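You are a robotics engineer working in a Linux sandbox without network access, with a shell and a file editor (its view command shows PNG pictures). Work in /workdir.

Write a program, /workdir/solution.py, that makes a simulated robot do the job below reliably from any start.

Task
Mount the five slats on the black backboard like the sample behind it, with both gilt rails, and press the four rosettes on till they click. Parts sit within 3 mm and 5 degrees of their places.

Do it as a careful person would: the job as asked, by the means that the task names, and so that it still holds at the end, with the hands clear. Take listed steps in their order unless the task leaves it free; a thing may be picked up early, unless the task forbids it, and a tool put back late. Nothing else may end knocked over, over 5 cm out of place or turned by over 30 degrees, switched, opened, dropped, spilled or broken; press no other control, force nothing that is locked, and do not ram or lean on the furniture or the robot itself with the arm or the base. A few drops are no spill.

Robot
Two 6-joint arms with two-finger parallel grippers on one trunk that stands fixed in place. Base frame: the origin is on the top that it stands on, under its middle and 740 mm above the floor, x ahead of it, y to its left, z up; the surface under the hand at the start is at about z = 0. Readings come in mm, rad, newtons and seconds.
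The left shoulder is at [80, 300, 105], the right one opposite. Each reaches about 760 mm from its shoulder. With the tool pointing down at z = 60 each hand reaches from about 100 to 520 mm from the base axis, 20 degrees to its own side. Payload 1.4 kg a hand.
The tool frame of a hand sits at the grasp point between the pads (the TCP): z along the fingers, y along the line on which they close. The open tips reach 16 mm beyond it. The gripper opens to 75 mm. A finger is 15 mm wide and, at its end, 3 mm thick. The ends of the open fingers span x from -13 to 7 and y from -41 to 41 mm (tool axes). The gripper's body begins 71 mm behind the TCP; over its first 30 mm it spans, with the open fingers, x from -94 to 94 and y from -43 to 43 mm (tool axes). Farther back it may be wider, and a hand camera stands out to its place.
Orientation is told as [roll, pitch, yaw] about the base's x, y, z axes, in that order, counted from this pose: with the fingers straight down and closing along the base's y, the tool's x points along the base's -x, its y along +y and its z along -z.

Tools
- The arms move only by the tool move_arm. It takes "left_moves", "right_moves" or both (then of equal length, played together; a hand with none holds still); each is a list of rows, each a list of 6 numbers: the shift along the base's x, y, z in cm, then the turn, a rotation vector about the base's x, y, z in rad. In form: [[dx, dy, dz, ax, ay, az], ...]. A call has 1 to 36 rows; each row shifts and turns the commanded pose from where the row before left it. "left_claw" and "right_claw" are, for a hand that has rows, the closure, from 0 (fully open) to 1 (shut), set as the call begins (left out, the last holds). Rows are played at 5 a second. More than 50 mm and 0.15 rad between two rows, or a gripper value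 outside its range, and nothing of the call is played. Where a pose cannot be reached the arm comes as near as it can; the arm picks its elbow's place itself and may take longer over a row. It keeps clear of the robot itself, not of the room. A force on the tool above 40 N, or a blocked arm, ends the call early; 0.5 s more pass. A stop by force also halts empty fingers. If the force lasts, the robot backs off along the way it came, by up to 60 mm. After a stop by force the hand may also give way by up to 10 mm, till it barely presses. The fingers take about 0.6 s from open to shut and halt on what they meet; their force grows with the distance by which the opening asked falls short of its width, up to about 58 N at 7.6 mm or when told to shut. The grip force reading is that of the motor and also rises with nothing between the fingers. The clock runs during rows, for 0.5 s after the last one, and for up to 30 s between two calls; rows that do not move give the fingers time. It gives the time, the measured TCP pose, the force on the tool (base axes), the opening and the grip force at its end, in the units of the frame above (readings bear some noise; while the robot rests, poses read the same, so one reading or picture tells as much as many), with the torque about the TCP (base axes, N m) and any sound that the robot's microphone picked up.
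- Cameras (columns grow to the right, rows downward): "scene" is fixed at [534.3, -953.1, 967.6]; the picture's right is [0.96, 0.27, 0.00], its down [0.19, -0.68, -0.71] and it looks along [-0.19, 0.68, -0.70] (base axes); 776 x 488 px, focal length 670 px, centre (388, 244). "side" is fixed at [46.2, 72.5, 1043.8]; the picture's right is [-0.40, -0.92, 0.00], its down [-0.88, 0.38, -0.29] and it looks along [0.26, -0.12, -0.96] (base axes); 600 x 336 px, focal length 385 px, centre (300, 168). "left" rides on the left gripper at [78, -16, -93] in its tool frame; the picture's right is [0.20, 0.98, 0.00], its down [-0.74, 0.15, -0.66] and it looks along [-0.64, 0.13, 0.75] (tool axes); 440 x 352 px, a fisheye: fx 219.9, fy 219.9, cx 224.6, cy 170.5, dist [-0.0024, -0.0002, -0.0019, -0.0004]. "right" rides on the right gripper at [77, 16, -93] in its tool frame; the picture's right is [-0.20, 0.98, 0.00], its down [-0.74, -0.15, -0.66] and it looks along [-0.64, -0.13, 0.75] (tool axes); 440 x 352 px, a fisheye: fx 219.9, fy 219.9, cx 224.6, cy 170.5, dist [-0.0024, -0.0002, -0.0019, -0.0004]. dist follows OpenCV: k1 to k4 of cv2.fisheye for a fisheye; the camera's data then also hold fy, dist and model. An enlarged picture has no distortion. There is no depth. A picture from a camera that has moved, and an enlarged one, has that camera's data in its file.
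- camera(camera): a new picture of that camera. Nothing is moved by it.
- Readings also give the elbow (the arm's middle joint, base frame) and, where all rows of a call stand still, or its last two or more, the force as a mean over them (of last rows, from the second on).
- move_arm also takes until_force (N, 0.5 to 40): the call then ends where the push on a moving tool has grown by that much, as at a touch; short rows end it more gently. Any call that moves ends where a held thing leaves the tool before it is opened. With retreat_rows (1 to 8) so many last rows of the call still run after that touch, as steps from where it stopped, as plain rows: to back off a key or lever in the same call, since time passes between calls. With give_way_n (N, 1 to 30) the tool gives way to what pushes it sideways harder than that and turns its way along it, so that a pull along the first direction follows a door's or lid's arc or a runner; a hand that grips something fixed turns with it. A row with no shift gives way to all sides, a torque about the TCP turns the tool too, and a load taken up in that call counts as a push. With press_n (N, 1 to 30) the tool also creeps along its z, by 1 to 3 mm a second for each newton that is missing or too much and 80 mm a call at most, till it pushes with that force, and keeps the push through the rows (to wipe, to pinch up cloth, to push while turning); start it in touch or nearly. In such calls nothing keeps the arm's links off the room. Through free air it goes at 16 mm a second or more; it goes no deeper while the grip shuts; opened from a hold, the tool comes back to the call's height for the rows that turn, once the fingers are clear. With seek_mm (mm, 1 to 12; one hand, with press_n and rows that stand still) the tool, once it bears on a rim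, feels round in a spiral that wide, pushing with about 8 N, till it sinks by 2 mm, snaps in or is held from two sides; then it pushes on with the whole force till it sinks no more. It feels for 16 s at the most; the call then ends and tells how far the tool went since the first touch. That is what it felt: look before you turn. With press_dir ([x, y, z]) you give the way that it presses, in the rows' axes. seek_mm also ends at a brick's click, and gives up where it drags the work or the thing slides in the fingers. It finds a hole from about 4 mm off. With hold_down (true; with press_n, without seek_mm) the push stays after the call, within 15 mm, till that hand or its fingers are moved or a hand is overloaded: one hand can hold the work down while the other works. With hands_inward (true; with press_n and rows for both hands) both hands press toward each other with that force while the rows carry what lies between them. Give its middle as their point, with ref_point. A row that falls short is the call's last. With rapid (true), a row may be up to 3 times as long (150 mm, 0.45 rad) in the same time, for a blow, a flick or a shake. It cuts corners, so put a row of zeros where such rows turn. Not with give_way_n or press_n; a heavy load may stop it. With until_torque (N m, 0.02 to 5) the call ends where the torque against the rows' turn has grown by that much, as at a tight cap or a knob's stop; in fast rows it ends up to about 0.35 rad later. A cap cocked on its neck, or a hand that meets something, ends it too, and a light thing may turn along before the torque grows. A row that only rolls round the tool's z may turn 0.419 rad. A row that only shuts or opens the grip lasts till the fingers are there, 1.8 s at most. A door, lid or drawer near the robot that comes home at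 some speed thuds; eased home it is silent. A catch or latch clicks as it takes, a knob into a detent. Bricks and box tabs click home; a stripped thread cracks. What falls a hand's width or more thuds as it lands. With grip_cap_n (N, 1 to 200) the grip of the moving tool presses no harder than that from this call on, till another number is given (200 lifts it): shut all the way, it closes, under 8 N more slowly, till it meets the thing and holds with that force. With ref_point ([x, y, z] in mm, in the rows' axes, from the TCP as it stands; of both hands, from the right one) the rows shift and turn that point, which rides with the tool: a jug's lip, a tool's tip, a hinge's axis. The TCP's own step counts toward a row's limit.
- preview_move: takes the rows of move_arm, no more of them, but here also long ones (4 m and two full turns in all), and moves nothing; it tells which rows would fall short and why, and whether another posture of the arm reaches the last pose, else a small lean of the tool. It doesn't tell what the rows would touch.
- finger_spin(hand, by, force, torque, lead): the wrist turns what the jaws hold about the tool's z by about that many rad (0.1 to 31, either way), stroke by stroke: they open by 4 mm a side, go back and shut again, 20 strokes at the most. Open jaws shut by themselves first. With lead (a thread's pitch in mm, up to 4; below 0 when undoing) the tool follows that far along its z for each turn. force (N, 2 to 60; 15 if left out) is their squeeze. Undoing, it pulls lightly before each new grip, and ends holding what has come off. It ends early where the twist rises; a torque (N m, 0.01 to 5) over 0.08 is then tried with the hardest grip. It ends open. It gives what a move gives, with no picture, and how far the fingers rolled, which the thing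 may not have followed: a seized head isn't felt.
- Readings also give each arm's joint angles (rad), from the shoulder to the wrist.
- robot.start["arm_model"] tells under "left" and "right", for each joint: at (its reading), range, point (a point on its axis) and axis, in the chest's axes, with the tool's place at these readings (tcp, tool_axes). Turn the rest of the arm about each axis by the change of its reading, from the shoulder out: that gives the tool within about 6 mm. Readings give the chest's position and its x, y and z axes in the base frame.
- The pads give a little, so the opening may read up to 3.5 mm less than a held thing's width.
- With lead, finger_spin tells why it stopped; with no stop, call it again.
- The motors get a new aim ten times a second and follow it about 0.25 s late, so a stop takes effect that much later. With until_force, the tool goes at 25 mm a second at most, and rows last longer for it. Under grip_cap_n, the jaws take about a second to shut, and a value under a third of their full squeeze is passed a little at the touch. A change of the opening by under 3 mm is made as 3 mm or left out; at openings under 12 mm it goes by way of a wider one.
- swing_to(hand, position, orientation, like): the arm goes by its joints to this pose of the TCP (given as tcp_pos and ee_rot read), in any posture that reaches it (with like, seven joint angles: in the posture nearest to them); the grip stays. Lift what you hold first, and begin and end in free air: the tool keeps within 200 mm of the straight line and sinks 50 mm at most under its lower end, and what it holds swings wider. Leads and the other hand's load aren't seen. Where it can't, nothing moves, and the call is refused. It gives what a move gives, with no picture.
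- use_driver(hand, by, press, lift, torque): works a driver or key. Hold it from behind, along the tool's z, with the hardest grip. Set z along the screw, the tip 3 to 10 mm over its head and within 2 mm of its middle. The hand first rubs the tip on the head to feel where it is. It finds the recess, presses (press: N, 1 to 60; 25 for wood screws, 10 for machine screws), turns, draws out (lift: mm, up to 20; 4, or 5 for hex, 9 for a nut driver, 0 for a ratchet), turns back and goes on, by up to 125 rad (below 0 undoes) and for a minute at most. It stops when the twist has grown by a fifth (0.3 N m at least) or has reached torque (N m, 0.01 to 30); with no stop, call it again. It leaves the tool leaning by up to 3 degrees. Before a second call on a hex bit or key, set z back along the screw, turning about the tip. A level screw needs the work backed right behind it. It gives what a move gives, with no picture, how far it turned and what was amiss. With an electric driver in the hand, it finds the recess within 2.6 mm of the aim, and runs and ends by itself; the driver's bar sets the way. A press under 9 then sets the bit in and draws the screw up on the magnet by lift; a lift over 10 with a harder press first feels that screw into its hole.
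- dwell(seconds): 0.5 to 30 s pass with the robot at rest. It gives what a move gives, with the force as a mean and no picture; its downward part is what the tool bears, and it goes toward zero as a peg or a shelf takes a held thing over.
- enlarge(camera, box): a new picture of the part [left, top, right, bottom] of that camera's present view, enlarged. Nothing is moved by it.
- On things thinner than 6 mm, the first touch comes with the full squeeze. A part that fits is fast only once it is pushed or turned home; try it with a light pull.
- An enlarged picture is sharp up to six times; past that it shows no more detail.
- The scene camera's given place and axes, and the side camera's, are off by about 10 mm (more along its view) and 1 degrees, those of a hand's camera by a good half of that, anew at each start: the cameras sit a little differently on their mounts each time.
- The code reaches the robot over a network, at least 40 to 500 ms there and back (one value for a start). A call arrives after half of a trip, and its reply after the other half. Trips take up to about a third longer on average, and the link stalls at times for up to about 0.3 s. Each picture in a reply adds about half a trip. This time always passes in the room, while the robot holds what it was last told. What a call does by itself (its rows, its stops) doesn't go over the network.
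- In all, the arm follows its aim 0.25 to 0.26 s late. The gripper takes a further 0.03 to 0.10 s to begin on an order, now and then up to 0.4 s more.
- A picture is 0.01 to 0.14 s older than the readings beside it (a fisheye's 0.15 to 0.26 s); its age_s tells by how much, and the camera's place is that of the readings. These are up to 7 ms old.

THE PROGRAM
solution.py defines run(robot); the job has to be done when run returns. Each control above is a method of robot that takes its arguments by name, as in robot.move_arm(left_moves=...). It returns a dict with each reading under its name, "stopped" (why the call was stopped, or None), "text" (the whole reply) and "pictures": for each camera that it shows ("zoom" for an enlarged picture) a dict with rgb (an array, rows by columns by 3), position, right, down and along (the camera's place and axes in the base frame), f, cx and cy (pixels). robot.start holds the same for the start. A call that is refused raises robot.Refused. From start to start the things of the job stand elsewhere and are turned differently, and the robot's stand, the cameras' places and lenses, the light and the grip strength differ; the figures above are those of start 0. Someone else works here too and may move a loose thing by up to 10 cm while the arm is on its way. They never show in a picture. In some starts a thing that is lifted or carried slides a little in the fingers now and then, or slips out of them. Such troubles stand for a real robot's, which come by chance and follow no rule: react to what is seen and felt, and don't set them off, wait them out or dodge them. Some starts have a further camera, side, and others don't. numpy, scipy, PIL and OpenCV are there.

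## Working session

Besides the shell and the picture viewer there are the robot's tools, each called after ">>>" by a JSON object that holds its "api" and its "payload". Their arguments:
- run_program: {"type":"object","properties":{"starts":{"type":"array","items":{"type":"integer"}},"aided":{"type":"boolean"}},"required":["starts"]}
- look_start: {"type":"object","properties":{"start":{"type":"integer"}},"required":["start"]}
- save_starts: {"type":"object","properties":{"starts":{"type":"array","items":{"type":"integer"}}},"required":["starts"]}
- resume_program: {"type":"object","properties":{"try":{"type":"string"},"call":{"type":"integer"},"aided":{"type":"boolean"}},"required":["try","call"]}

Start 0 reads:
time_s: 0.0
left_tcp_pos: [398.1, 296.0, 127.7]
left_ee_rot: [-0.007, 0.019, 0.0]
left_ft_force: [-0.3, -0.2, 0.6]
left_ft_torque: [-0.01, -0.03, 0.01]
left_width: 75.1
left_grip_force: 0.1
left_joint angles: [0.007, 0.454, 0.0, 1.258, 1.449, 1.564, 0.009]
left_elbow: [196.0, 299.1, 341.9]
right_tcp_pos: [395.6, -296.5, 126.4]
right_ee_rot: [0.007, 0.037, 0.0]
right_ft_force: [0.5, 0.4, -0.6]
right_ft_torque: [-0.02, 0.01, -0.02]
right_width: 75.1
right_grip_force: 0.0
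right_joint angles: [0.007, 0.461, 0.0, 1.258, 1.461, 1.564, 0.005]
right_elbow: [196.9, -299.0, 340.9]
chest position: [0.1, -0.0, 105.0]
chest axes: [[1.0, 0.0, 0.0], [0.0, 1.0, 0.0], [0.0, 0.0, 1.0]]
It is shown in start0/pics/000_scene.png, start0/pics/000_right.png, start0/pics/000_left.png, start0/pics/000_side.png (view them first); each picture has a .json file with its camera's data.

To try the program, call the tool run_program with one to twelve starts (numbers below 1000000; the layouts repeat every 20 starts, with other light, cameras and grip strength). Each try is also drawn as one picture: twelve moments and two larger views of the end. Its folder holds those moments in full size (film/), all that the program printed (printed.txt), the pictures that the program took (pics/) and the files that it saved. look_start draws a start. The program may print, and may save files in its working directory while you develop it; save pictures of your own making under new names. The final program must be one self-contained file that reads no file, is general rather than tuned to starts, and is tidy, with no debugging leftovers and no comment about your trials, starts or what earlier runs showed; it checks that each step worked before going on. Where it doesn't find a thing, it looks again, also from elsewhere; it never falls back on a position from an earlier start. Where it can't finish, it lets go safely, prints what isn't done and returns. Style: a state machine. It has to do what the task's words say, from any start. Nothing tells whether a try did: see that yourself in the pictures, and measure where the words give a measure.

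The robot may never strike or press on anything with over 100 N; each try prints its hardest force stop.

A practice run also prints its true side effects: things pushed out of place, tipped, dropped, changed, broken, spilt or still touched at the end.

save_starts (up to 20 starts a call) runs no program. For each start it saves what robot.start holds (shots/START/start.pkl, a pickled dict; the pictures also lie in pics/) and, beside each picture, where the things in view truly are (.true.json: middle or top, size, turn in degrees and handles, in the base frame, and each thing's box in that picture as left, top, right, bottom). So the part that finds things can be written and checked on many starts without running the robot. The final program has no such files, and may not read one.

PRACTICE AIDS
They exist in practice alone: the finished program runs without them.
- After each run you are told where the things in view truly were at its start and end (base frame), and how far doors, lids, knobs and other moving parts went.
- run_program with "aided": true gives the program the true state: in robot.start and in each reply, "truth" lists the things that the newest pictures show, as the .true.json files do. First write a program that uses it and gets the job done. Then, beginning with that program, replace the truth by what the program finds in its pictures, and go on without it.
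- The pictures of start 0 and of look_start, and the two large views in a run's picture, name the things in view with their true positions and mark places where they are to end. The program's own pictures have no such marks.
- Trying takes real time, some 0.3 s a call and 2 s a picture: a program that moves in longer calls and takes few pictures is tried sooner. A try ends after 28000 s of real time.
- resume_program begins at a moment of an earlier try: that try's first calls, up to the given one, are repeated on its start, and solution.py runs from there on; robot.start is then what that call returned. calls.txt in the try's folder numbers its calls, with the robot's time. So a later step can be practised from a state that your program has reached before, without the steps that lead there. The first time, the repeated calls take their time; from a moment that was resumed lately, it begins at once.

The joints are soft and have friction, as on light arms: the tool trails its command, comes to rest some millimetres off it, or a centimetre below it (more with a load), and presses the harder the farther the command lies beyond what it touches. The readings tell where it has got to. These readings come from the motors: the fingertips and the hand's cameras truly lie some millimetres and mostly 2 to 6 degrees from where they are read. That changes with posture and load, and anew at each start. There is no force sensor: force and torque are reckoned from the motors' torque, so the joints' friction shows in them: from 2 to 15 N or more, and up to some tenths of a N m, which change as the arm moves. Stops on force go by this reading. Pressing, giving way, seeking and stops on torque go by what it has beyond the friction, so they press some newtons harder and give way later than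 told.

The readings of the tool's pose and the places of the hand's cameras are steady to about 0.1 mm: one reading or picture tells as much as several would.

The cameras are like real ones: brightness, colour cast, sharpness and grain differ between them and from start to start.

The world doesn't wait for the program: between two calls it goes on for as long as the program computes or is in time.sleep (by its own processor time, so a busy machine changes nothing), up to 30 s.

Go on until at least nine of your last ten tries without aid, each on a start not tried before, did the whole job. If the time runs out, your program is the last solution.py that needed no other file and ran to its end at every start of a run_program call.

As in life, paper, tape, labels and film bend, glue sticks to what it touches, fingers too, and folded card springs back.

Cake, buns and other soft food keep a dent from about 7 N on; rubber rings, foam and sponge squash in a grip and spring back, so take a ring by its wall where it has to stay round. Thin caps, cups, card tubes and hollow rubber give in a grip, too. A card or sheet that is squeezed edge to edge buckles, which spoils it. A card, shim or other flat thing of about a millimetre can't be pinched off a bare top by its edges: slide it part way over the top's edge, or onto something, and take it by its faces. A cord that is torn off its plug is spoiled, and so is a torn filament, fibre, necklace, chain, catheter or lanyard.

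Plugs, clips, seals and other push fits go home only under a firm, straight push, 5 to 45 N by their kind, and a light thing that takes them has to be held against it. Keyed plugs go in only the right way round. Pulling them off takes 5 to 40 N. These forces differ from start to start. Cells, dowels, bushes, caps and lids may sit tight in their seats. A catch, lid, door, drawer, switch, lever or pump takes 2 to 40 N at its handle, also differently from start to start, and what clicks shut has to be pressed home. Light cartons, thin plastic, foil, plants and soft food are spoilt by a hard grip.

```bash
cd /workdir; ls -laR . | head -50; cat start0/pics/*.json; nproc; free -g; python3 -V
```

```text
.:
total 16
drwxr-xr-x  4 agent agent 4096 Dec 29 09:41 .
drwxr-xr-x 22 root  root  4096 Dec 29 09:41 ..
drwxr-xr-x  2 agent agent 4096 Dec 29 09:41 pics
drwxr-xr-x  3 agent agent 4096 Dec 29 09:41 start0

./pics:
total 8
drwxr-xr-x 2 agent agent 4096 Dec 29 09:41 .
drwxr-xr-x 4 agent agent 4096 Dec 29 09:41 ..

./start0:
total 12
drwxr-xr-x 3 agent agent 4096 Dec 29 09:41 .
drwxr-xr-x 4 agent agent 4096 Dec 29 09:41 ..
drwxr-xr-x 2 agent agent 4096 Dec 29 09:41 pics

./start0/pics:
total 1300
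drwxr-xr-x 2 agent agent   4096 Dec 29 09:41 .
drwxr-xr-x 3 agent agent   4096 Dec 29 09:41 ..
-rw-r--r-- 1 agent agent    275 Jan  1  1970 000_left.json
-rw-r--r-- 1 agent agent 192067 Jan  1  1970 000_left.png
-rw-r--r-- 1 agent agent    277 Jan  1  1970 000_right.json
-rw-r--r-- 1 agent agent 235031 Jan  1  1970 000_right.png
-rw-r--r-- 1 agent agent    194 Jan  1  1970 000_scene.json
-rw-r--r-- 1 agent agent 489466 Jan  1  1970 000_scene.png
-rw-r--r-- 1 agent agent    193 Jan  1  1970 000_side.json
-rw-r--r-- 1 agent agent 383852 Jan  1  1970 000_side.png
{"position": [322.2, 280.3, 223.1], "right": [-0.2034, 0.9791, -0.0024], "down": [0.7508, 0.1575, 0.6415], "along": [0.6285, 0.1287, -0.7671], "f": 219.9, "cx": 224.6, "cy": 170.5, "fy": 219.9, "dist": [-0.0024, -0.0002, -0.0019, -0.0004], "model": "fisheye", "age_s": 0.226}{"position": [321.9, -280.7, 223.3], "right": [0.2025, 0.9792, -0.0004], "down": [0.7624, -0.1574, 0.6276], "along": [0.6145, -0.1275, -0.7786], "f": 219.9, "cx": 224.6, "cy": 170.5, "fy": 219.9, "dist": [-0.0024, -0.0002, -0.0019, -0.0004], "model": "fisheye", "age_s": 0.216}{"position": [534.3, -953.1, 967.6], "right": [0.9625, 0.2712, 0.0], "down": [0.1912, -0.6786, -0.7092], "along": [-0.1923, 0.6826, -0.705], "f": 670.4, "cx": 388.0, "cy": 244.0, "age_s": 0.031}{"position": [46.2, 72.5, 1043.8], "right": [-0.4013, -0.916, 0.0], "down": [-0.8774, 0.3844, -0.2872], "along": [0.263, -0.1152, -0.9579], "f": 385.1, "cx": 300.0, "cy": 168.0, "age_s": 0.042}2
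               total        used        free      shared  buff/cache   available
Mem:               3           0           3           0           0           3
Swap:              0           0           0
Python 3.13.15
```

View /workdir/start0/pics/000_scene.png

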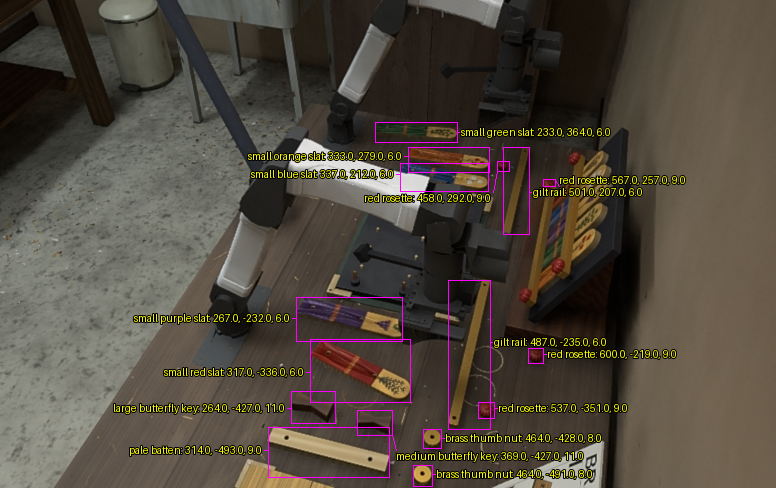

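View /workdir/start0/pics/000_side.png

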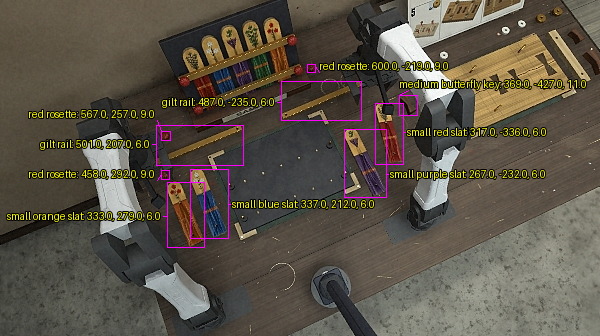

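View /workdir/start0/pics/000_left.png

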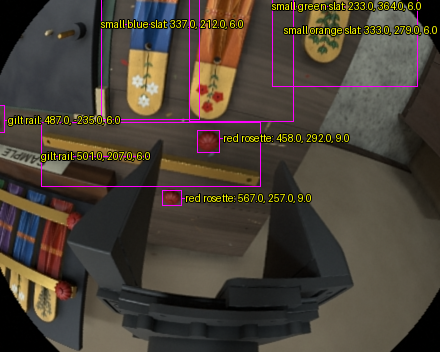

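View /workdir/start0/pics/000_right.png

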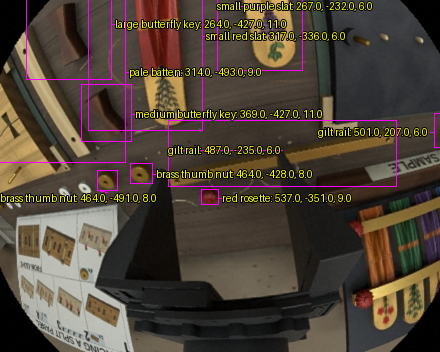

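>>> {"api": "save_starts", "payload": {"starts": [0,1,2,3,4,5,6,7,8,9,10,11,12,13,14,15,16,17,18,19]}}

```text
shots/0: start.pkl, pics/000_scene.true.json, pics/000_right.true.json, pics/000_left.true.json, pics/000_side.true.json
shots/1: start.pkl, pics/000_scene.true.json, pics/000_right.true.json, pics/000_left.true.json, pics/000_side.true.json
shots/2: start.pkl, pics/000_scene.true.json, pics/000_right.true.json, pics/000_left.true.json, pics/000_side.true.json
shots/3: start.pkl, pics/000_scene.true.json, pics/000_right.true.json, pics/000_left.true.json, pics/000_side.true.json
shots/4: start.pkl, pics/000_scene.true.json, pics/000_right.true.json, pics/000_left.true.json, pics/000_side.true.json
shots/5: start.pkl, pics/000_scene.true.json, pics/000_right.true.json, pics/000_left.true.json, pics/000_side.true.json
shots/6: start.pkl, pics/000_scene.true.json, pics/000_right.true.json, pics/000_left.true.json, pics/000_side.true.json
shots/7: start.pkl, pics/000_scene.true.json, pics/000_right.true.json, pics/000_left.true.json, pics/000_side.true.json
shots/8: start.pkl, pics/000_scene.true.json, pics/000_right.true.json, pics/000_left.true.json, pics/000_side.true.json
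shots/9: start.pkl, pics/000_scene.true.json, pics/000_right.true.json, pics/000_left.true.json, pics/000_side.true.json
shots/10: start.pkl, pics/000_scene.true.json, pics/000_right.true.json, pics/000_left.true.json, pics/000_side.true.json
shots/11: start.pkl, pics/000_scene.true.json, pics/000_right.true.json, pics/000_left.true.json, pics/000_side.true.json
shots/12: start.pkl, pics/000_scene.true.json, pics/000_right.true.json, pics/000_left.true.json, pics/000_side.true.json
shots/13: start.pkl, pics/000_scene.true.json, pics/000_right.true.json, pics/000_left.true.json, pics/000_side.true.json
shots/14: start.pkl, pics/000_scene.true.json, pics/000_right.true.json, pics/000_left.true.json, pics/000_side.true.json
shots/15: start.pkl, pics/000_scene.true.json, pics/000_right.true.json, pics/000_left.true.json, pics/000_side.true.json
shots/16: start.pkl, pics/000_scene.true.json, pics/000_right.true.json, pics/000_left.true.json, pics/000_side.true.json
shots/17: start.pkl, pics/000_scene.true.json, pics/000_right.true.json, pics/000_left.true.json, pics/000_side.true.json
shots/18: start.pkl, pics/000_scene.true.json, pics/000_right.true.json, pics/000_left.true.json, pics/000_side.true.json
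shots/19: start.pkl, pics/000_scene.true.json, pics/000_right.true.json, pics/000_left.true.json, pics/000_side.true.json
```

```bash
cd /workdir; ls -R shots/0 shots/1; cat shots/0/pics/000_scene.true.json; echo; python3 -c "
import pickle
d=pickle.load(open('shots/0/start.pkl','rb'))
for k,v in d.items():
    if k=='pictures':
        for c,p in v.items(): print(c,{a:(b.shape if hasattr(b,'shape') else b) for a,b in p.items()})
    else: print(k,':',v)
"
```

```text
shots/0:
pics
start.pkl

shots/0/pics:
000_left.json
000_left.png
000_left.true.json
000_right.json
000_right.png
000_right.true.json
000_scene.json
000_scene.png
000_scene.true.json
000_side.json
000_side.png
000_side.true.json

shots/1:
pics
start.pkl

shots/1/pics:
000_left.json
000_left.png
000_left.true.json
000_right.json
000_right.png
000_right.true.json
000_scene.json
000_scene.png
000_scene.true.json
000_side.json
000_side.png
000_side.true.json
{"time_s": 0.0, "things": [{"name": "small red slat", "centre": [317.0, -336.0, 6.0], "size": [40.0, 186.0, 12.0], "yaw": -104.0, "tilt": 0, "foot_top_z": [0.0, 12.0], "box": [310, 339, 410, 402]}, {"name": "small blue slat", "centre": [337.0, 212.0, 6.0], "size": [40.0, 197.0, 12.0], "yaw": -89.0, "tilt": 0, "foot_top_z": [0.0, 12.0], "box": [400, 163, 488, 191]}, {"name": "small purple slat", "centre": [267.0, -232.0, 6.0], "size": [40.0, 206.0, 12.0], "yaw": -91.0, "tilt": 0, "foot_top_z": [0.0, 12.0], "box": [296, 297, 402, 341]}, {"name": "small green slat", "centre": [233.0, 364.0, 6.0], "size": [40.0, 197.0, 12.0], "yaw": -82.0, "tilt": 0, "foot_top_z": [0.0, 12.0], "box": [375, 122, 457, 142]}, {"name": "small orange slat", "centre": [333.0, 279.0, 6.0], "size": [40.0, 186.0, 12.0], "yaw": -88.0, "tilt": 0, "foot_top_z": [0.0, 12.0], "box": [408,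 147, 489, 172]}, {"name": "gilt rail", "centre": [501.0, 207.0, 6.0], "size": [320.0, 16.0, 12.0], "yaw": -90.0, "tilt": 0, "foot_top_z": [0.0, 12.0], "box": [503, 147, 529, 234]}, {"name": "gilt rail", "centre": [487.0, -235.0, 6.0], "size": [320.0, 16.0, 12.0], "yaw": -89.0, "tilt": 0, "foot_top_z": [0.0, 12.0], "box": [448, 280, 490, 429]}, {"name": "red rosette", "centre": [458.0, 292.0, 9.0], "size": [24.0, 24.0, 17.0], "yaw": 106.0, "tilt": 0, "foot_top_z": [0.0, 17.0], "box": [497, 161, 509, 171]}, {"name": "red rosette", "centre": [567.0, 257.0, 9.0], "size": [24.0, 24.0, 17.0], "yaw": 118.0, "tilt": 0, "foot_top_z": [0.0, 17.0], "box": [543, 179, 555, 186]}, {"name": "red rosette", "centre": [600.0, -219.0, 9.0], "size": [24.0, 24.0, 17.0], "yaw": 73.0, "tilt": 0, "foot_top_z": [0.0, 17.0], "box": [528, 348, 543, 363]}, {"name": "red rosette", "centre": [537.0, -351.0, 9.0], "size": [24.0, 24.0, 17.0], "yaw": 88.0, "tilt": 0, "foot_top_z": [0.0, 17.0], "box": [478, 402, 494, 418]}, {"name": "medium butterfly key", "centre": [369.0, -427.0, 11.0], "size": [24.0, 53.0, 22.0], "yaw": -86.0, "tilt": 0, "foot_top_z": [0.0, 22.0], "box": [357, 410, 392, 435]}, {"name": "brass thumb nut", "centre": [464.0, -428.0, 8.0], "size": [28.0, 28.0, 16.0], "yaw": 90.0, "tilt": 0, "foot_top_z": [0.0, 16.0], "box": [423, 429, 441, 448]}, {"name": "large butterfly key", "centre": [264.0, -427.0, 11.0], "size": [27.0, 64.0, 22.0], "yaw": -95.0, "tilt": 0, "foot_top_z": [0.0, 22.0], "box": [291, 391, 335, 423]}, {"name": "brass thumb nut", "centre": [464.0, -491.0, 8.0], "size": [28.0, 28.0, 16.0], "yaw": 90.0, "tilt": 0, "foot_top_z": [0.0, 16.0], "box": [413, 465, 432, 486]}, {"name": "pale batten", "centre": [314.0, -493.0, 9.0], "size": [26.0, 190.0, 18.0], "yaw": -89.0, "tilt":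 0, "foot_top_z": [0.0, 18.0], "box": [268, 427, 389, 477]}]}
stopped : None
text : time_s: 0.0
left_tcp_pos: [398.1, 296.0, 127.7]
left_ee_rot: [-0.007, 0.019, 0.0]
left_ft_force: [-0.3, -0.2, 0.6]
left_ft_torque: [-0.01, -0.03, 0.01]
left_width: 75.1
left_grip_force: 0.1
left_joint angles: [0.007, 0.454, 0.0, 1.258, 1.449, 1.564, 0.009]
left_elbow: [196.0, 299.1, 341.9]
right_tcp_pos: [395.6, -296.5, 126.4]
right_ee_rot: [0.007, 0.037, 0.0]
right_ft_force: [0.5, 0.4, -0.6]
right_ft_torque: [-0.02, 0.01, -0.02]
right_width: 75.1
right_grip_force: 0.0
right_joint angles: [0.007, 0.461, 0.0, 1.258, 1.461, 1.564, 0.005]
right_elbow: [196.9, -299.0, 340.9]
chest position: [0.1, -0.0, 105.0]
chest axes: [[1.0, 0.0, 0.0], [0.0, 1.0, 0.0], [0.0, 0.0, 1.0]]
time_s : 0.0
left_tcp_pos : [398.1, 296.0, 127.7]
left_ee_rot : [-0.007, 0.019, 0.0]
left_ft_force : [-0.3, -0.2, 0.6]
left_ft_torque : [-0.01, -0.03, 0.01]
left_width : 75.1
left_grip_force : 0.1
left_joint angles : [0.007, 0.454, 0.0, 1.258, 1.449, 1.564, 0.009]
left_elbow : [196.0, 299.1, 341.9]
right_tcp_pos : [395.6, -296.5, 126.4]
right_ee_rot : [0.007, 0.037, 0.0]
right_ft_force : [0.5, 0.4, -0.6]
right_ft_torque : [-0.02, 0.01, -0.02]
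right_width : 75.1
right_grip_force : 0.0
right_joint angles : [0.007, 0.461, 0.0, 1.258, 1.461, 1.564, 0.005]
right_elbow : [196.9, -299.0, 340.9]
chest position : [0.1, -0.0, 105.0]
chest axes : [[1.0, 0.0, 0.0], [0.0, 1.0, 0.0], [0.0, 0.0, 1.0]]
scene {'position': (3,), 'right': (3,), 'down': (3,), 'along': (3,), 'f': 670.4, 'cx': 388.0, 'cy': 244.0, 'age_s': 0.031, 'rgb': (488, 776, 3)}
right {'position': (3,), 'right': (3,), 'down': (3,), 'along': (3,), 'f': 219.9, 'cx': 224.6, 'cy': 170.5, 'fy': 219.9, 'dist': (4,), 'model': 'fisheye', 'age_s': 0.216, 'rgb': (352, 440, 3)}
left {'position': (3,), 'right': (3,), 'down': (3,), 'along': (3,), 'f': 219.9, 'cx': 224.6, 'cy': 170.5, 'fy': 219.9, 'dist': (4,), 'model': 'fisheye', 'age_s': 0.226, 'rgb': (352, 440, 3)}
side {'position': (3,), 'right': (3,), 'down': (3,), 'along': (3,), 'f': 385.1, 'cx': 300.0, 'cy': 168.0, 'age_s': 0.042, 'rgb': (336, 600, 3)}
arm_model : {'left': {'at': [0.0075, 0.45379, 0.0, 1.25891, 1.44793, 1.56382, 0.00785], 'range': [[-2.58309, 3.01942], [-1.53589, 2.05949], [0.0, 0.0], [0.03491, 3.05433], [-1.53589, 1.53589], [0.03491, 3.10669], [-2.05949, 2.05949]], 'point': [[60.0, 300.0, -40.9], [80.0, 299.8, 0.0], [80.0, 299.8, 0.0], [195.7, 299.0, 237.3], [446.7, 297.1, 262.1], [484.8, 296.8, 187.4], [444.7, 296.9, 152.8]], 'axis': [[0.0, 0.0, -1.0], [0.0075, 1.0, 0.0], [0.0, 0.0, 0.0], [0.0075, 1.0, 0.0], [0.0075, 1.0, 0.0], [0.9998, -0.0075, -0.019], [0.019, 0.0068, 0.9998]], 'slides': [False, False, False, False, False, False, False], 'tcp': [398.2, 296.0, 22.7], 'tool_axes': [[-0.9998, -0.0004, 0.019], [-0.0006, 1.0, -0.0068], [-0.019, -0.0068, -0.9998]]}, 'right': {'at': [0.00628, 0.46094, 0.0, 1.25768, 1.46032, 1.56399, 0.00541], 'range': [[-2.58309, 3.01942], [-1.53589, 2.05949], [0.0, 0.0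], [0.03491, 3.05433], [-1.53589, 1.53589], [0.03491, 3.10669], [-2.05949, 2.05949]], 'point': [[60.0, -300.0, -40.9], [80.0, -299.8, 0.0], [80.0, -299.8, 0.0], [197.4, -299.1, 236.5], [448.6, -297.5, 259.8], [485.3, -297.3, 184.3], [444.5, -297.4, 150.5]], 'axis': [[0.0, 0.0, 1.0], [-0.0063, 1.0, 0.0], [0.0, 0.0, 0.0], [-0.0063, 1.0, 0.0], [-0.0063, 1.0, 0.0], [-0.9993, -0.0063, 0.0373], [-0.0373, 0.0066, -0.9993]], 'slides': [False, False, False, False, False, False, False], 'tcp': [395.6, -296.5, 21.3], 'tool_axes': [[-0.9993, -0.0008, 0.0373], [-0.0005, 1.0, 0.0066], [-0.0373, 0.0066, -0.9993]]}}
```

```bash
cd /workdir; mkdir -p tmp; cat > tmp/mont.py <<'E'
import pickle,numpy as np,cv2,os
for cam in ['scene','side']:
    ims=[]
    for s in range(20):
        d=pickle.load(open(f'shots/{s}/start.pkl','rb'))
        P=d.get('pictures',d)
        if cam in P:
            im=P[cam]['rgb'].copy()
            print(s,cam,im.shape,P[cam]['position'],P[cam]['f'],P[cam]['along'])
            cv2.putText(im,str(s),(5,25),0,1,(255,255,0),2)
            ims.append(im)
    for k in range(0,len(ims),4):
        g=ims[k:k+4]
        H=max(i.shape[0] for i in g);W=max(i.shape[1] for i in g)
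        o=np.zeros((2*H,2*W,3),np.uint8)
        for j,i in enumerate(g): o[j//2*H:j//2*H+i.shape[0],j%2*W:j%2*W+i.shape[1]]=i
        cv2.imwrite(f'tmp/m_{cam}_{k//4}.png',o[...,::-1])
E
python3 tmp/mont.py; python3 -c "
import pickle
d=pickle.load(open('shots/0/start.pkl','rb'));print(d.keys())"
```

```text
0 scene (488, 776, 3) [ 534.3 -953.1  967.6] 670.4 [-0.1923  0.6826 -0.705 ]
1 scene (488, 776, 3) [-165.3  574.1  736.9] 504.0 [ 0.4334 -0.5517 -0.7126]
2 scene (488, 776, 3) [  271.3 -1098.3  1333.1] 670.4 [ 0.0066  0.6756 -0.7372]
3 scene (488, 776, 3) [ -59.3 -710.3 1145.9] 661.6 [ 0.3331  0.5268 -0.782 ]
4 scene (488, 776, 3) [ 325.8 -567.6  894. ] 504.9 [-0.0226  0.5182 -0.855 ]
5 scene (488, 776, 3) [-100.3 -746.8 1093.7] 666.3 [ 0.366   0.5405 -0.7576]
6 scene (488, 776, 3) [ 558.5 -795.6 1122.5] 670.4 [-0.2202  0.5381 -0.8136]
7 scene (488, 776, 3) [570.4 719.4 798.6] 509.9 [-0.2019 -0.6506 -0.7321]
8 scene (488, 776, 3) [ -725.1 -1046.2   969.4] 670.4 [ 0.6459  0.572  -0.5056]
9 scene (488, 776, 3) [ 542.8 -882.1  944.3] 670.4 [-0.2222  0.7033 -0.6752]
10 scene (488, 776, 3) [-74.9  18.3 630.1] 383.5 [ 0.6326  0.1358 -0.7625]
11 scene (488, 776, 3) [-132.3 -688.9 1092.4] 670.4 [ 0.4163  0.5239 -0.7431]
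12 scene (488, 776, 3) [ 384.8 -825.3 1006.8] 670.4 [-0.1196  0.6726 -0.7303]
13 scene (488, 776, 3) [-217.9  783.2 1089.7] 670.4 [ 0.3626 -0.5399 -0.7596]
14 scene (488, 776, 3) [ 204.9  834.8 1122.2] 643.7 [ 0.1198 -0.5987 -0.7919]
15 scene (488, 776, 3) [136.8 735.2 785.5] 487.8 [ 0.2187 -0.6232 -0.7509]
16 scene (488, 776, 3) [-90.4 603.1 781.2] 498.2 [ 0.3765 -0.5439 -0.7499]
17 scene (488, 776, 3) [ 469.7 -546.7  918.1] 500.2 [-0.2501  0.4096 -0.8773]
18 scene (488, 776, 3) [117.7 780.4 717.9] 476.8 [ 0.2534 -0.6629 -0.7045]
19 scene (488, 776, 3) [ 15.3 553.1 828.8] 462.3 [ 0.2556 -0.5672 -0.7829]
0 side (336, 600, 3) [  46.2   72.5 1043.8] 385.1 [ 0.263  -0.1152 -0.9579]
1 side (336, 600, 3) [  15.6  -96.3 1000.1] 419.0 [ 0.2582  0.0843 -0.9624]
2 side (336, 600, 3) [  76.5   54.4 1045.2] 440.6 [ 0.2357 -0.0167 -0.9717]
3 side (336, 600, 3) [ 216.8   -2.2 1083.4] 402.9 [ 0.0913  0.0031 -0.9958]
4 side (336, 600, 3) [ -1.8 359.6 893.9] 330.8 [ 0.3293 -0.3869 -0.8613]
5 side (336, 600, 3) [  41.3  -97.6 1038.5] 299.8 [ 0.2553  0.103  -0.9614]
6 side (336, 600, 3) [  88.9  -58.  1042.8] 437.5 [ 0.233  -0.0185 -0.9723]
7 side (336, 600, 3) [-147.4  -19.3 1338.8] 452.0 [ 0.3806  0.0813 -0.9212]
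8 side (336, 600, 3) [ 214.    25.9 1072. ] 372.0 [ 0.0884 -0.1108 -0.9899]
9 side (336, 600, 3) [-117.2  302.5 1355.8] 461.6 [ 0.3158 -0.1698 -0.9335]
10 side (336, 600, 3) [ 424.7  235.6 1409.3] 414.3 [-0.0467 -0.1298 -0.9904]
11 side (336, 600, 3) [  93.5 -104.4 1034. ] 339.7 [ 0.2762  0.1243 -0.953 ]
12 side (336, 600, 3) [  89.6  118.3 1056.4] 391.4 [ 0.2022 -0.125  -0.9713]
13 side (336, 600, 3) [-283.9 1133.   555.4] 461.6 [ 0.486  -0.7924 -0.3686]
14 side (336, 600, 3) [  74.9  -16.6 1036.1] 422.0 [ 0.3078 -0.0577 -0.9497]
15 side (336, 600, 3) [   8.5   51.8 1029.2] 367.8 [ 0.321   0.0097 -0.947 ]
16 side (336, 600, 3) [  72.6   -1.9 1062.7] 300.3 [ 0.2386  0.0607 -0.9692]
17 side (336, 600, 3) [  65.8  102.8 1042.7] 407.2 [ 0.2016 -0.2147 -0.9557]
18 side (336, 600, 3) [  41.4   34.7 1022.9] 363.1 [ 0.3186  0.038  -0.9471]
19 side (336, 600, 3) [ 468.6    2.9 1060.2] 413.7 [-0.1932  0.0098 -0.9811]
dict_keys(['stopped', 'text', 'time_s', 'left_tcp_pos', 'left_ee_rot', 'left_ft_force', 'left_ft_torque', 'left_width', 'left_grip_force', 'left_joint angles', 'left_elbow', 'right_tcp_pos', 'right_ee_rot', 'right_ft_force', 'right_ft_torque', 'right_width', 'right_grip_force', 'right_joint angles', 'right_elbow', 'chest position', 'chest axes', 'pictures', 'arm_model'])
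```

View /workdir/tmp/m_scene_0.png

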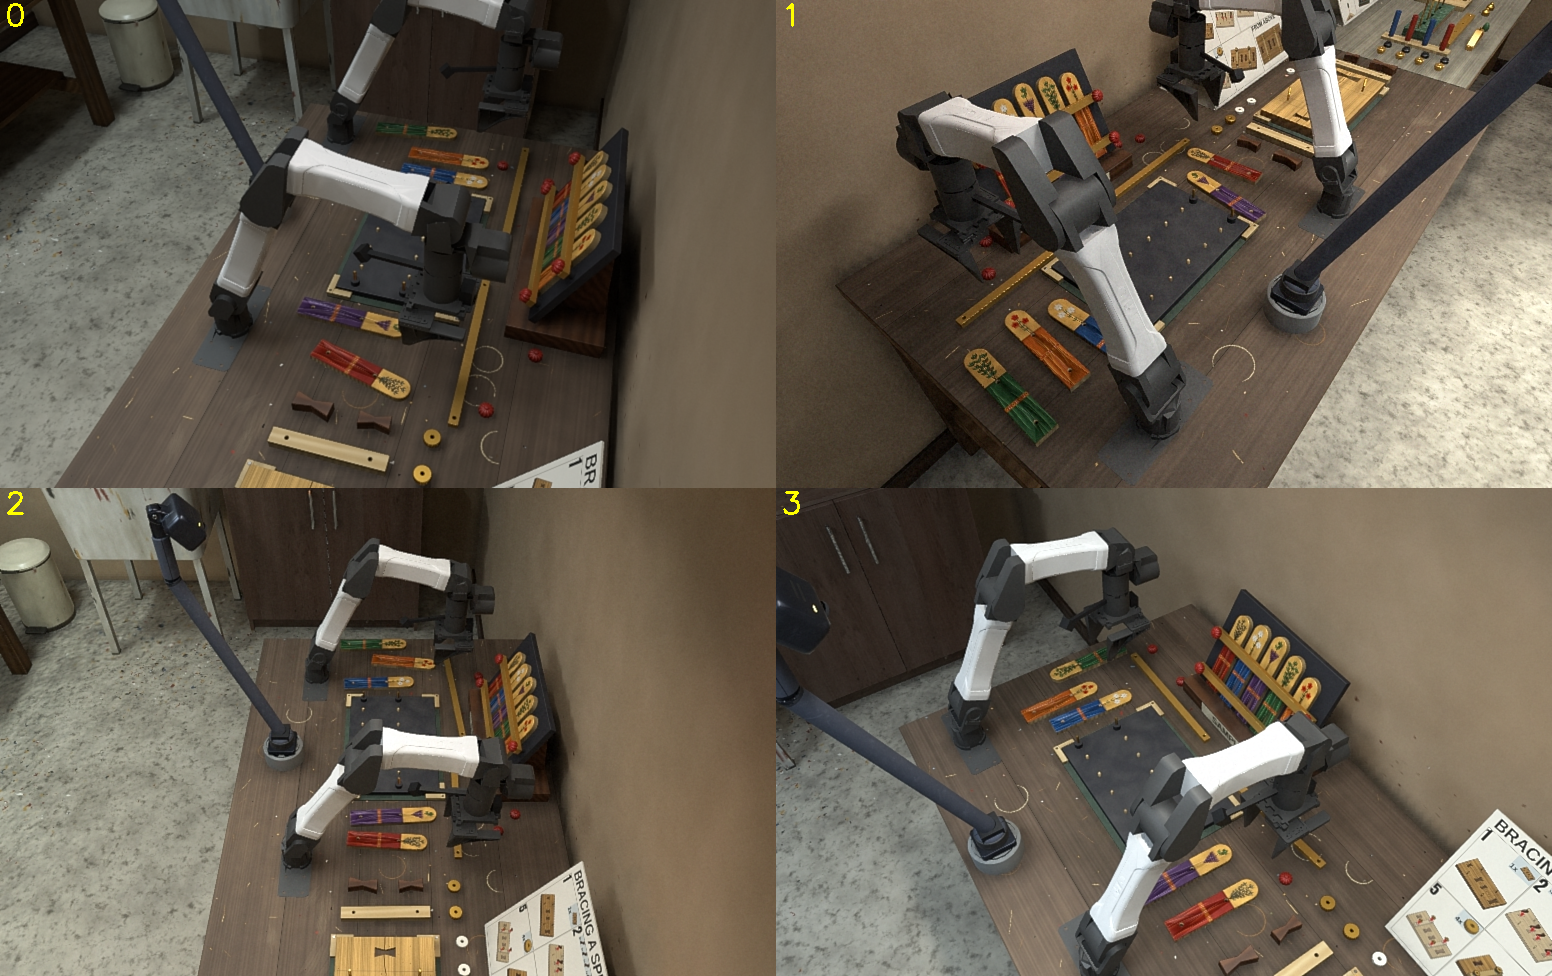

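View /workdir/tmp/m_scene_2.png

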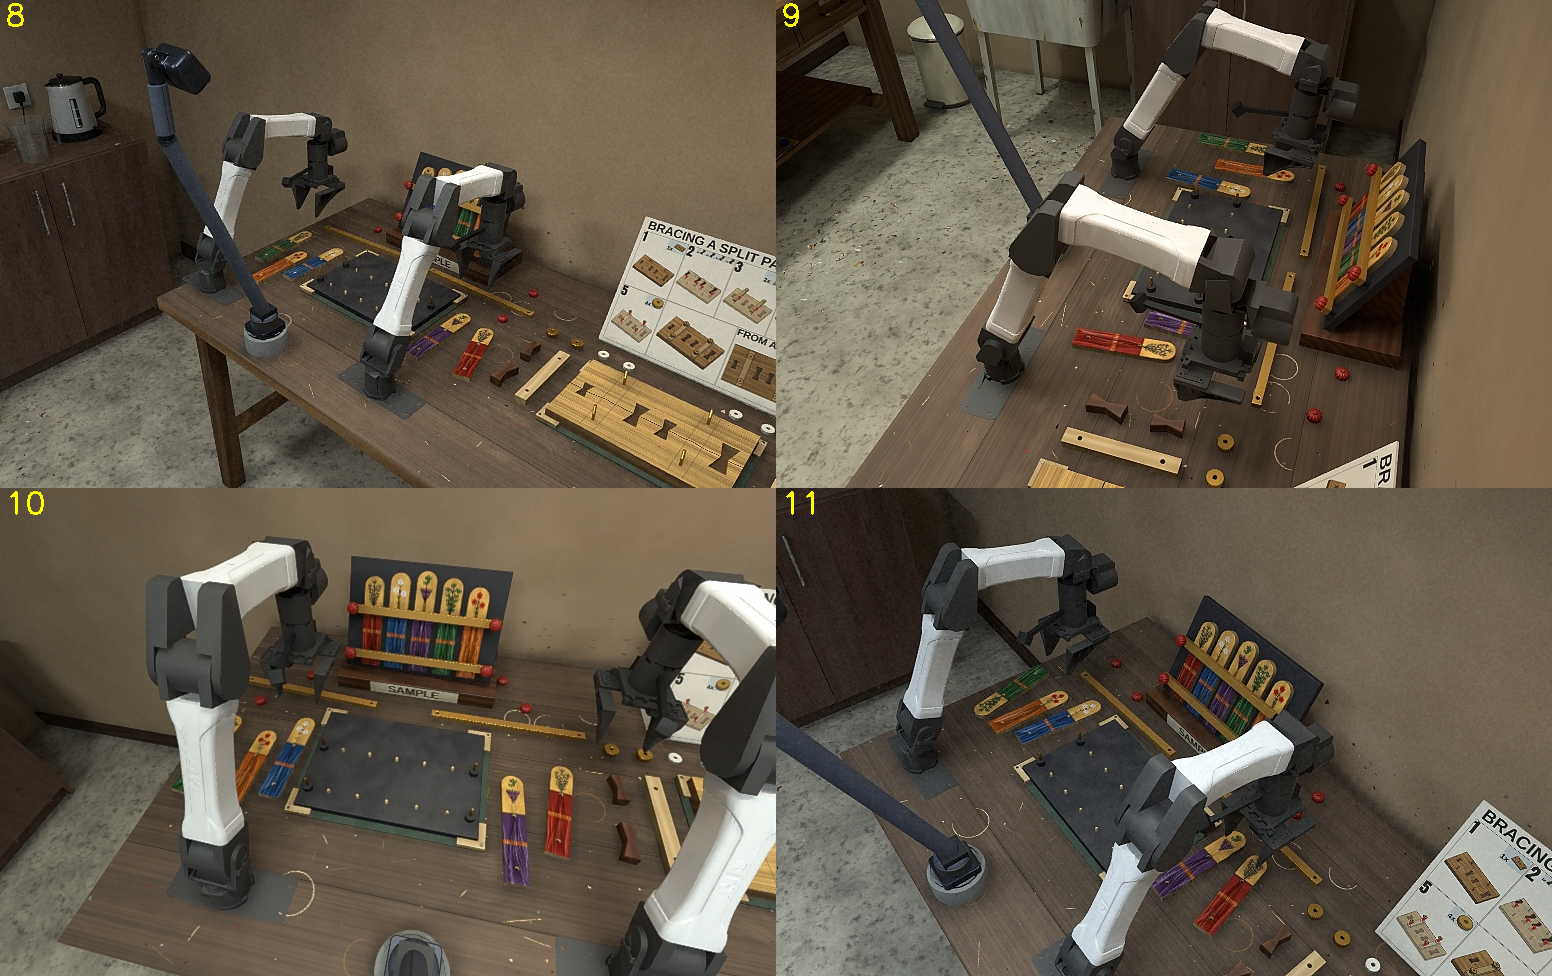

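View /workdir/tmp/m_side_0.png

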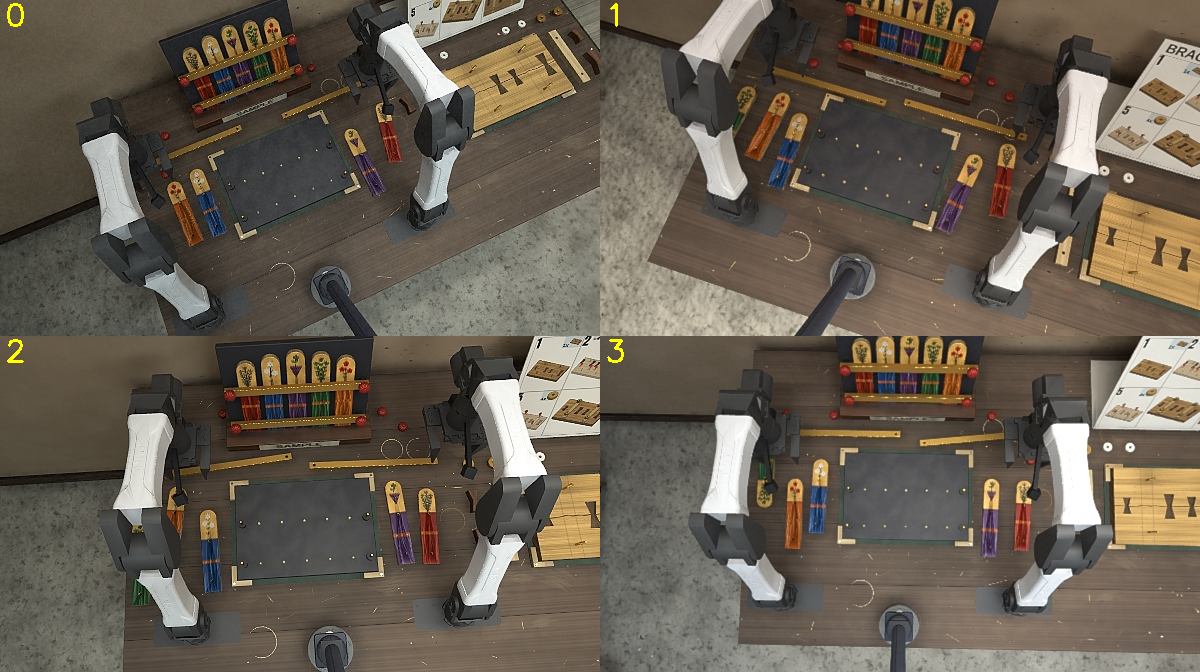

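```bash
cd /workdir; cat > tmp/lay.py <<'E'
import json,glob
names=set()
for s in range(20):
    T={}
    for f in glob.glob(f'shots/{s}/pics/*.true.json'):
        j=json.load(open(f))
        for t in j['things']:
            T[(t['name'],tuple(t['centre']))]=t
            names.add((t['name'],tuple(t['size']),tuple(sorted(t.keys()))))
    print(s,'; '.join(f"{n.replace('small ','').replace(' slat','').replace('gilt ','').replace('red ros','ros')[:6]} {c[0]:.0f},{c[1]:.0f},{t['yaw']:.0f}" for (n,c),t in sorted(T.items(),key=lambda x:x[0]) if 'slat' in n or 'rail' in n or 'rosette' in n))
for n in sorted(names): print(n[:2])
E
python3 tmp/lay.py
```

```text
0 rail 487,-235,-89; rail 501,207,-90; rosett 458,292,106; rosett 537,-351,88; rosett 567,257,118; rosett 600,-219,73; blue 337,212,-89; green 233,364,-82; orange 333,279,-88; purple 267,-232,-91; red 317,-336,-104
1 rail 428,224,-90; rail 447,-140,-90; rosett 480,280,122; rosett 545,-234,108; rosett 553,230,64; rosett 572,-179,116; blue 237,253,-88; green 265,415,-94; orange 282,325,-95; purple 263,-180,-98; red 325,-271,-85
2 rail 432,-144,-91; rail 450,219,-85; rosett 526,299,-44; rosett 528,-230,79; rosett 573,-181,107; rosett 594,230,-112; blue 240,266,-87; green 220,432,-89; orange 311,354,-97; purple 280,-191,-87; red 266,-260,-93
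3 rail 491,-206,-84; rail 498,166,-90; rosett 434,-346,87; rosett 549,189,26; rosett 549,320,-129; rosett 554,-241,98; blue 327,220,-92; green 392,365,90; orange 278,284,-90; purple 278,-237,-92; red 285,-323,-93
4 rail 477,125,-90; rail 484,-248,-90; rosett 557,-279,91; rosett 603,154,-62; rosett 614,-261,121; rosett 615,210,115; blue 252,145,-94; green 263,307,-95; orange 222,225,-87; purple 352,-280,-91; red 335,-380,-94
5 rail 486,-223,-96; rail 494,176,-90; rosett 557,274,112; rosett 559,-223,119; rosett 622,206,112; rosett 632,-232,161; blue 316,217,-91; green 311,373,-86; orange 342,295,-93; purple 340,-231,-93; red 260,-332,-101
6 rail 475,158,-88; rail 486,-230,-88; rosett 441,-293,111; rosett 552,258,-27; rosett 553,195,36; rosett 576,-274,80; blue 290,159,-92; green 310,317,-89; orange 320,246,-90; purple 270,-286,-86; red 283,-384,-90
7 rail 484,-95,-93; rail 512,253,-91; rosett 535,-174,74; rosett 599,321,94; rosett 608,-143,-37; rosett 657,289,83; blue 330,312,-99; green 310,452,-93; orange 312,388,-92; purple 263,-139,-81; red 272,-250,-77
8 rail 493,151,-85; rail 497,-245,-90; rosett 440,-356,102; rosett 576,184,-3; rosett 585,-354,-29; rosett 590,132,106; blue 313,176,-91; green 323,314,-87; orange 238,238,-89; purple 287,-284,-91; red 287,-383,-73
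9 rail 495,-83,-90; rail 505,292,-88; rosett 551,390,88; rosett 589,-231,89; rosett 618,306,-172; rosett 621,-134,83; blue 262,306,-95; green 288,474,-93; orange 352,386,-90; purple 364,-121,-93; red 244,-192,-84
10 rail 492,-121,-90; rail 501,322,-94; rosett 453,425,99; rosett 552,-164,-14; rosett 559,340,107; rosett 632,-111,68; blue 322,302,-93; green 297,463,-96; orange 277,368,-93; purple 257,-139,-87; red 310,-219,-97
11 rail 481,165,-87; rail 512,-233,-89; rosett 532,190,122; rosett 559,311,87; rosett 594,-256,92; rosett 659,-255,63; blue 349,224,-94; green 309,369,102; orange 312,288,-92; purple 368,-231,-92; red 375,-314,-77
12 rail 491,-69,-83; rail 497,266,-90; rosett 449,293,86; rosett 562,-212,90; rosett 564,290,65; rosett 588,-158,73; blue 267,304,-85; green 308,465,-82; orange 378,383,-83; purple 284,-138,-95; red 236,-227,-80
13 rail 498,-134,-93; rail 513,290,-90; rosett 447,383,88; rosett 565,-219,91; rosett 591,-140,66; rosett 631,294,83; blue 344,298,-89; green 321,449,-91; orange 242,377,-87; purple 324,-137,-92; red 212,-209,-89
14 rail 480,-189,-90; rail 498,223,-93; rosett 542,-280,60; rosett 586,-228,-129; rosett 600,237,-144; rosett 640,186,102; blue 322,202,-87; green 261,370,-83; orange 362,297,-92; purple 324,-230,-86; red 305,-318,-90
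15 rail 479,249,-92; rail 506,-97,-89; rosett 566,-105,73; rosett 568,314,103; rosett 570,-203,117; rosett 582,390,76; blue 294,303,-96; green 320,459,91; orange 264,387,-100; purple 325,-143,98; red 246,-234,-83
16 rail 433,-171,-96; rail 442,214,-89; rosett 494,-303,86; rosett 523,252,119; rosett 532,-208,78; rosett 627,261,119; blue 279,259,-93; green 243,411,-89; orange 210,337,-91; purple 274,-184,-86; red 251,-301,-78
17 rail 429,104,-88; rail 449,-257,-86; rosett 477,79,-27; rosett 484,199,80; rosett 532,-265,-66; rosett 588,-286,97; blue 196,143,-88; green 232,307,-86; orange 284,206,-92; purple 308,-286,-85; red 231,-394,-70
18 rail 491,-120,-95; rail 492,246,-88; rosett 436,-134,92; rosett 570,-191,51; rosett 589,368,119; rosett 610,300,108; blue 270,303,-97; green 294,472,-92; orange 252,391,-101; purple 292,-137,-96; red 298,-224,-78
19 rail 483,187,-87; rail 502,-177,-89; rosett 434,291,99; rosett 444,-234,116; rosett 555,-304,129; rosett 593,201,104; blue 310,211,-80; green 289,357,-84; orange 310,290,-90; purple 254,-239,-98; red 376,-346,-90
('black backboard', (330.0, 230.0, 49.0))
('brass thumb nut', (28.0, 28.0, 16.0))
('brass thumb nut', (28.0, 28.0, 16.0))
('gilt rail', (320.0, 16.0, 12.0))
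('gilt rail', (320.0, 16.0, 12.0))
('large butterfly key', (27.0, 64.0, 22.0))
('large butterfly key', (27.0, 64.0, 22.0))
('medium butterfly key', (24.0, 53.0, 22.0))
('medium butterfly key', (24.0, 53.0, 22.0))
('pale batten', (26.0, 190.0, 18.0))
('pale batten', (26.0, 190.0, 18.0))
('red rosette', (24.0, 24.0, 17.0))
('red rosette', (24.0, 24.0, 17.0))
('small blue slat', (40.0, 197.0, 12.0))
('small blue slat', (40.0, 197.0, 12.0))
('small green slat', (40.0, 197.0, 12.0))
('small green slat', (40.0, 197.0, 12.0))
('small orange slat', (40.0, 186.0, 12.0))
('small orange slat', (40.0, 186.0, 12.0))
('small purple slat', (40.0, 206.0, 12.0))
('small purple slat', (40.0, 206.0, 12.0))
('small red slat', (40.0, 186.0, 12.0))
('small red slat', (40.0, 186.0, 12.0))
```

```bash
cd /workdir; grep -l backboard shots/*/pics/*.true.json | head -30; python3 - <<'E'
import json,glob
for f in sorted(glob.glob('/workdir/shots/*/pics/*.true.json')):
    for t in json.load(open(f))['things']:
        if 'backboard' in t['name']: print(f,t)
E
cat > solution.py <<'E'
import numpy as np, cv2
def run(robot):
    print({k:v for k,v in robot.start.items() if k=='truth'})
    for box in ([330,60,520,230],[290,210,500,350],[490,260,590,410],[420,200,600,260],[290,220,370,310],[420,250,500,340],[335,100,415,180]):
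        r=robot.enlarge(camera='scene',box=box)
        print(r['text'], {k:(v.shape if k=='rgb' else v) for k,v in r['pictures']['zoom'].items()})
    for box in ([120,0,240,130],[170,110,250,170]):
        r=robot.enlarge(camera='left',box=box)
        print(r['text'], {k:(v.shape if k=='rgb' else v) for k,v in r['pictures']['zoom'].items()})
    r=robot.move_arm(left_moves=[[0,0,0,0,0,0]])
    print(r['text'], r.keys(), r['pictures'].keys())
E
```

```text
shots/17/pics/000_left.true.json
shots/17/pics/000_right.true.json
shots/17/pics/000_scene.true.json
shots/17/pics/000_side.true.json
shots/4/pics/000_left.true.json
shots/4/pics/000_right.true.json
shots/4/pics/000_scene.true.json
shots/4/pics/000_side.true.json
shots/6/pics/000_left.true.json
shots/6/pics/000_right.true.json
shots/6/pics/000_scene.true.json
shots/6/pics/000_side.true.json
shots/8/pics/000_left.true.json
shots/8/pics/000_right.true.json
shots/8/pics/000_scene.true.json
shots/8/pics/000_side.true.json
/workdir/shots/17/pics/000_left.true.json {'name': 'black backboard', 'centre': [279.0, -62.0, 29.0], 'size': [330.0, 230.0, 49.0], 'yaw': -90.0, 'tilt': 0, 'foot_top_z': [4.0, 53.0], 'box': [-17, -55, 101, 107]}
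/workdir/shots/17/pics/000_right.true.json {'name': 'black backboard', 'centre': [279.0, -62.0, 29.0], 'size': [330.0, 230.0, 49.0], 'yaw': -90.0, 'tilt': 0, 'foot_top_z': [4.0, 53.0], 'box': [258, -75, 469, 122]}
/workdir/shots/17/pics/000_scene.true.json {'name': 'black backboard', 'centre': [279.0, -62.0, 29.0], 'size': [330.0, 230.0, 49.0], 'yaw': -90.0, 'tilt': 0, 'foot_top_z': [4.0, 53.0], 'box': [344, 159, 522, 330]}
/workdir/shots/17/pics/000_side.true.json {'name': 'black backboard', 'centre': [279.0, -62.0, 29.0], 'size': [330.0, 230.0, 49.0], 'yaw': -90.0, 'tilt': 0, 'foot_top_z': [4.0, 53.0], 'box': [205, 117, 356, 267]}
/workdir/shots/4/pics/000_left.true.json {'name': 'black backboard', 'centre': [329.0, -62.0, 29.0], 'size': [330.0, 230.0, 49.0], 'yaw': -90.0, 'tilt': 0, 'foot_top_z': [4.0, 53.0], 'box': [-20, -61, 117, 130]}
/workdir/shots/4/pics/000_right.true.json {'name': 'black backboard', 'centre': [329.0, -62.0, 29.0], 'size': [330.0, 230.0, 49.0], 'yaw': -90.0, 'tilt': 0, 'foot_top_z': [4.0, 53.0], 'box': [265, -75, 471, 151]}
/workdir/shots/4/pics/000_scene.true.json {'name': 'black backboard', 'centre': [329.0, -62.0, 29.0], 'size': [330.0, 230.0, 49.0], 'yaw': -90.0, 'tilt': 0, 'foot_top_z': [4.0, 53.0], 'box': [334, 185, 456, 337]}
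/workdir/shots/4/pics/000_side.true.json {'name': 'black backboard', 'centre': [329.0, -62.0, 29.0], 'size': [330.0, 230.0, 49.0], 'yaw': -90.0, 'tilt': 0, 'foot_top_z': [4.0, 53.0], 'box': [246, 109, 371, 220]}
/workdir/shots/6/pics/000_left.true.json {'name': 'black backboard', 'centre': [329.0, -62.0, 29.0], 'size': [330.0, 230.0, 49.0], 'yaw': -90.0, 'tilt': 0, 'foot_top_z': [4.0, 53.0], 'box': [-22, -62, 122, 144]}
/workdir/shots/6/pics/000_right.true.json {'name': 'black backboard', 'centre': [329.0, -62.0, 29.0], 'size': [330.0, 230.0, 49.0], 'yaw': -90.0, 'tilt': 0, 'foot_top_z': [4.0, 53.0], 'box': [250, -76, 471, 150]}
/workdir/shots/6/pics/000_scene.true.json {'name': 'black backboard', 'centre': [329.0, -62.0, 29.0], 'size': [330.0, 230.0, 49.0], 'yaw': -90.0, 'tilt': 0, 'foot_top_z': [4.0, 53.0], 'box': [338, 170, 504, 323]}
/workdir/shots/6/pics/000_side.true.json {'name': 'black backboard', 'centre': [329.0, -62.0, 29.0], 'size': [330.0, 230.0, 49.0], 'yaw': -90.0, 'tilt': 0, 'foot_top_z': [4.0, 53.0], 'box': [220, 115, 365, 221]}
/workdir/shots/8/pics/000_left.true.json {'name': 'black backboard', 'centre': [329.0, -62.0, 29.0], 'size': [330.0, 230.0, 49.0], 'yaw': -90.0, 'tilt': 0, 'foot_top_z': [4.0, 53.0], 'box': [-21, -59, 113, 138]}
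/workdir/shots/8/pics/000_right.true.json {'name': 'black backboard', 'centre': [329.0, -62.0, 29.0], 'size': [330.0, 230.0, 49.0], 'yaw': -90.0, 'tilt': 0, 'foot_top_z': [4.0, 53.0], 'box': [265, -75, 471, 151]}
/workdir/shots/8/pics/000_scene.true.json {'name': 'black backboard', 'centre': [329.0, -62.0, 29.0], 'size': [330.0, 230.0, 49.0], 'yaw': -90.0, 'tilt': 0, 'foot_top_z': [4.0, 53.0], 'box': [307, 251, 461, 332]}
/workdir/shots/8/pics/000_side.true.json {'name': 'black backboard', 'centre': [329.0, -62.0, 29.0], 'size': [330.0, 230.0, 49.0], 'yaw': -90.0, 'tilt': 0, 'foot_top_z': [4.0, 53.0], 'box': [217, 104, 352, 243]}
```

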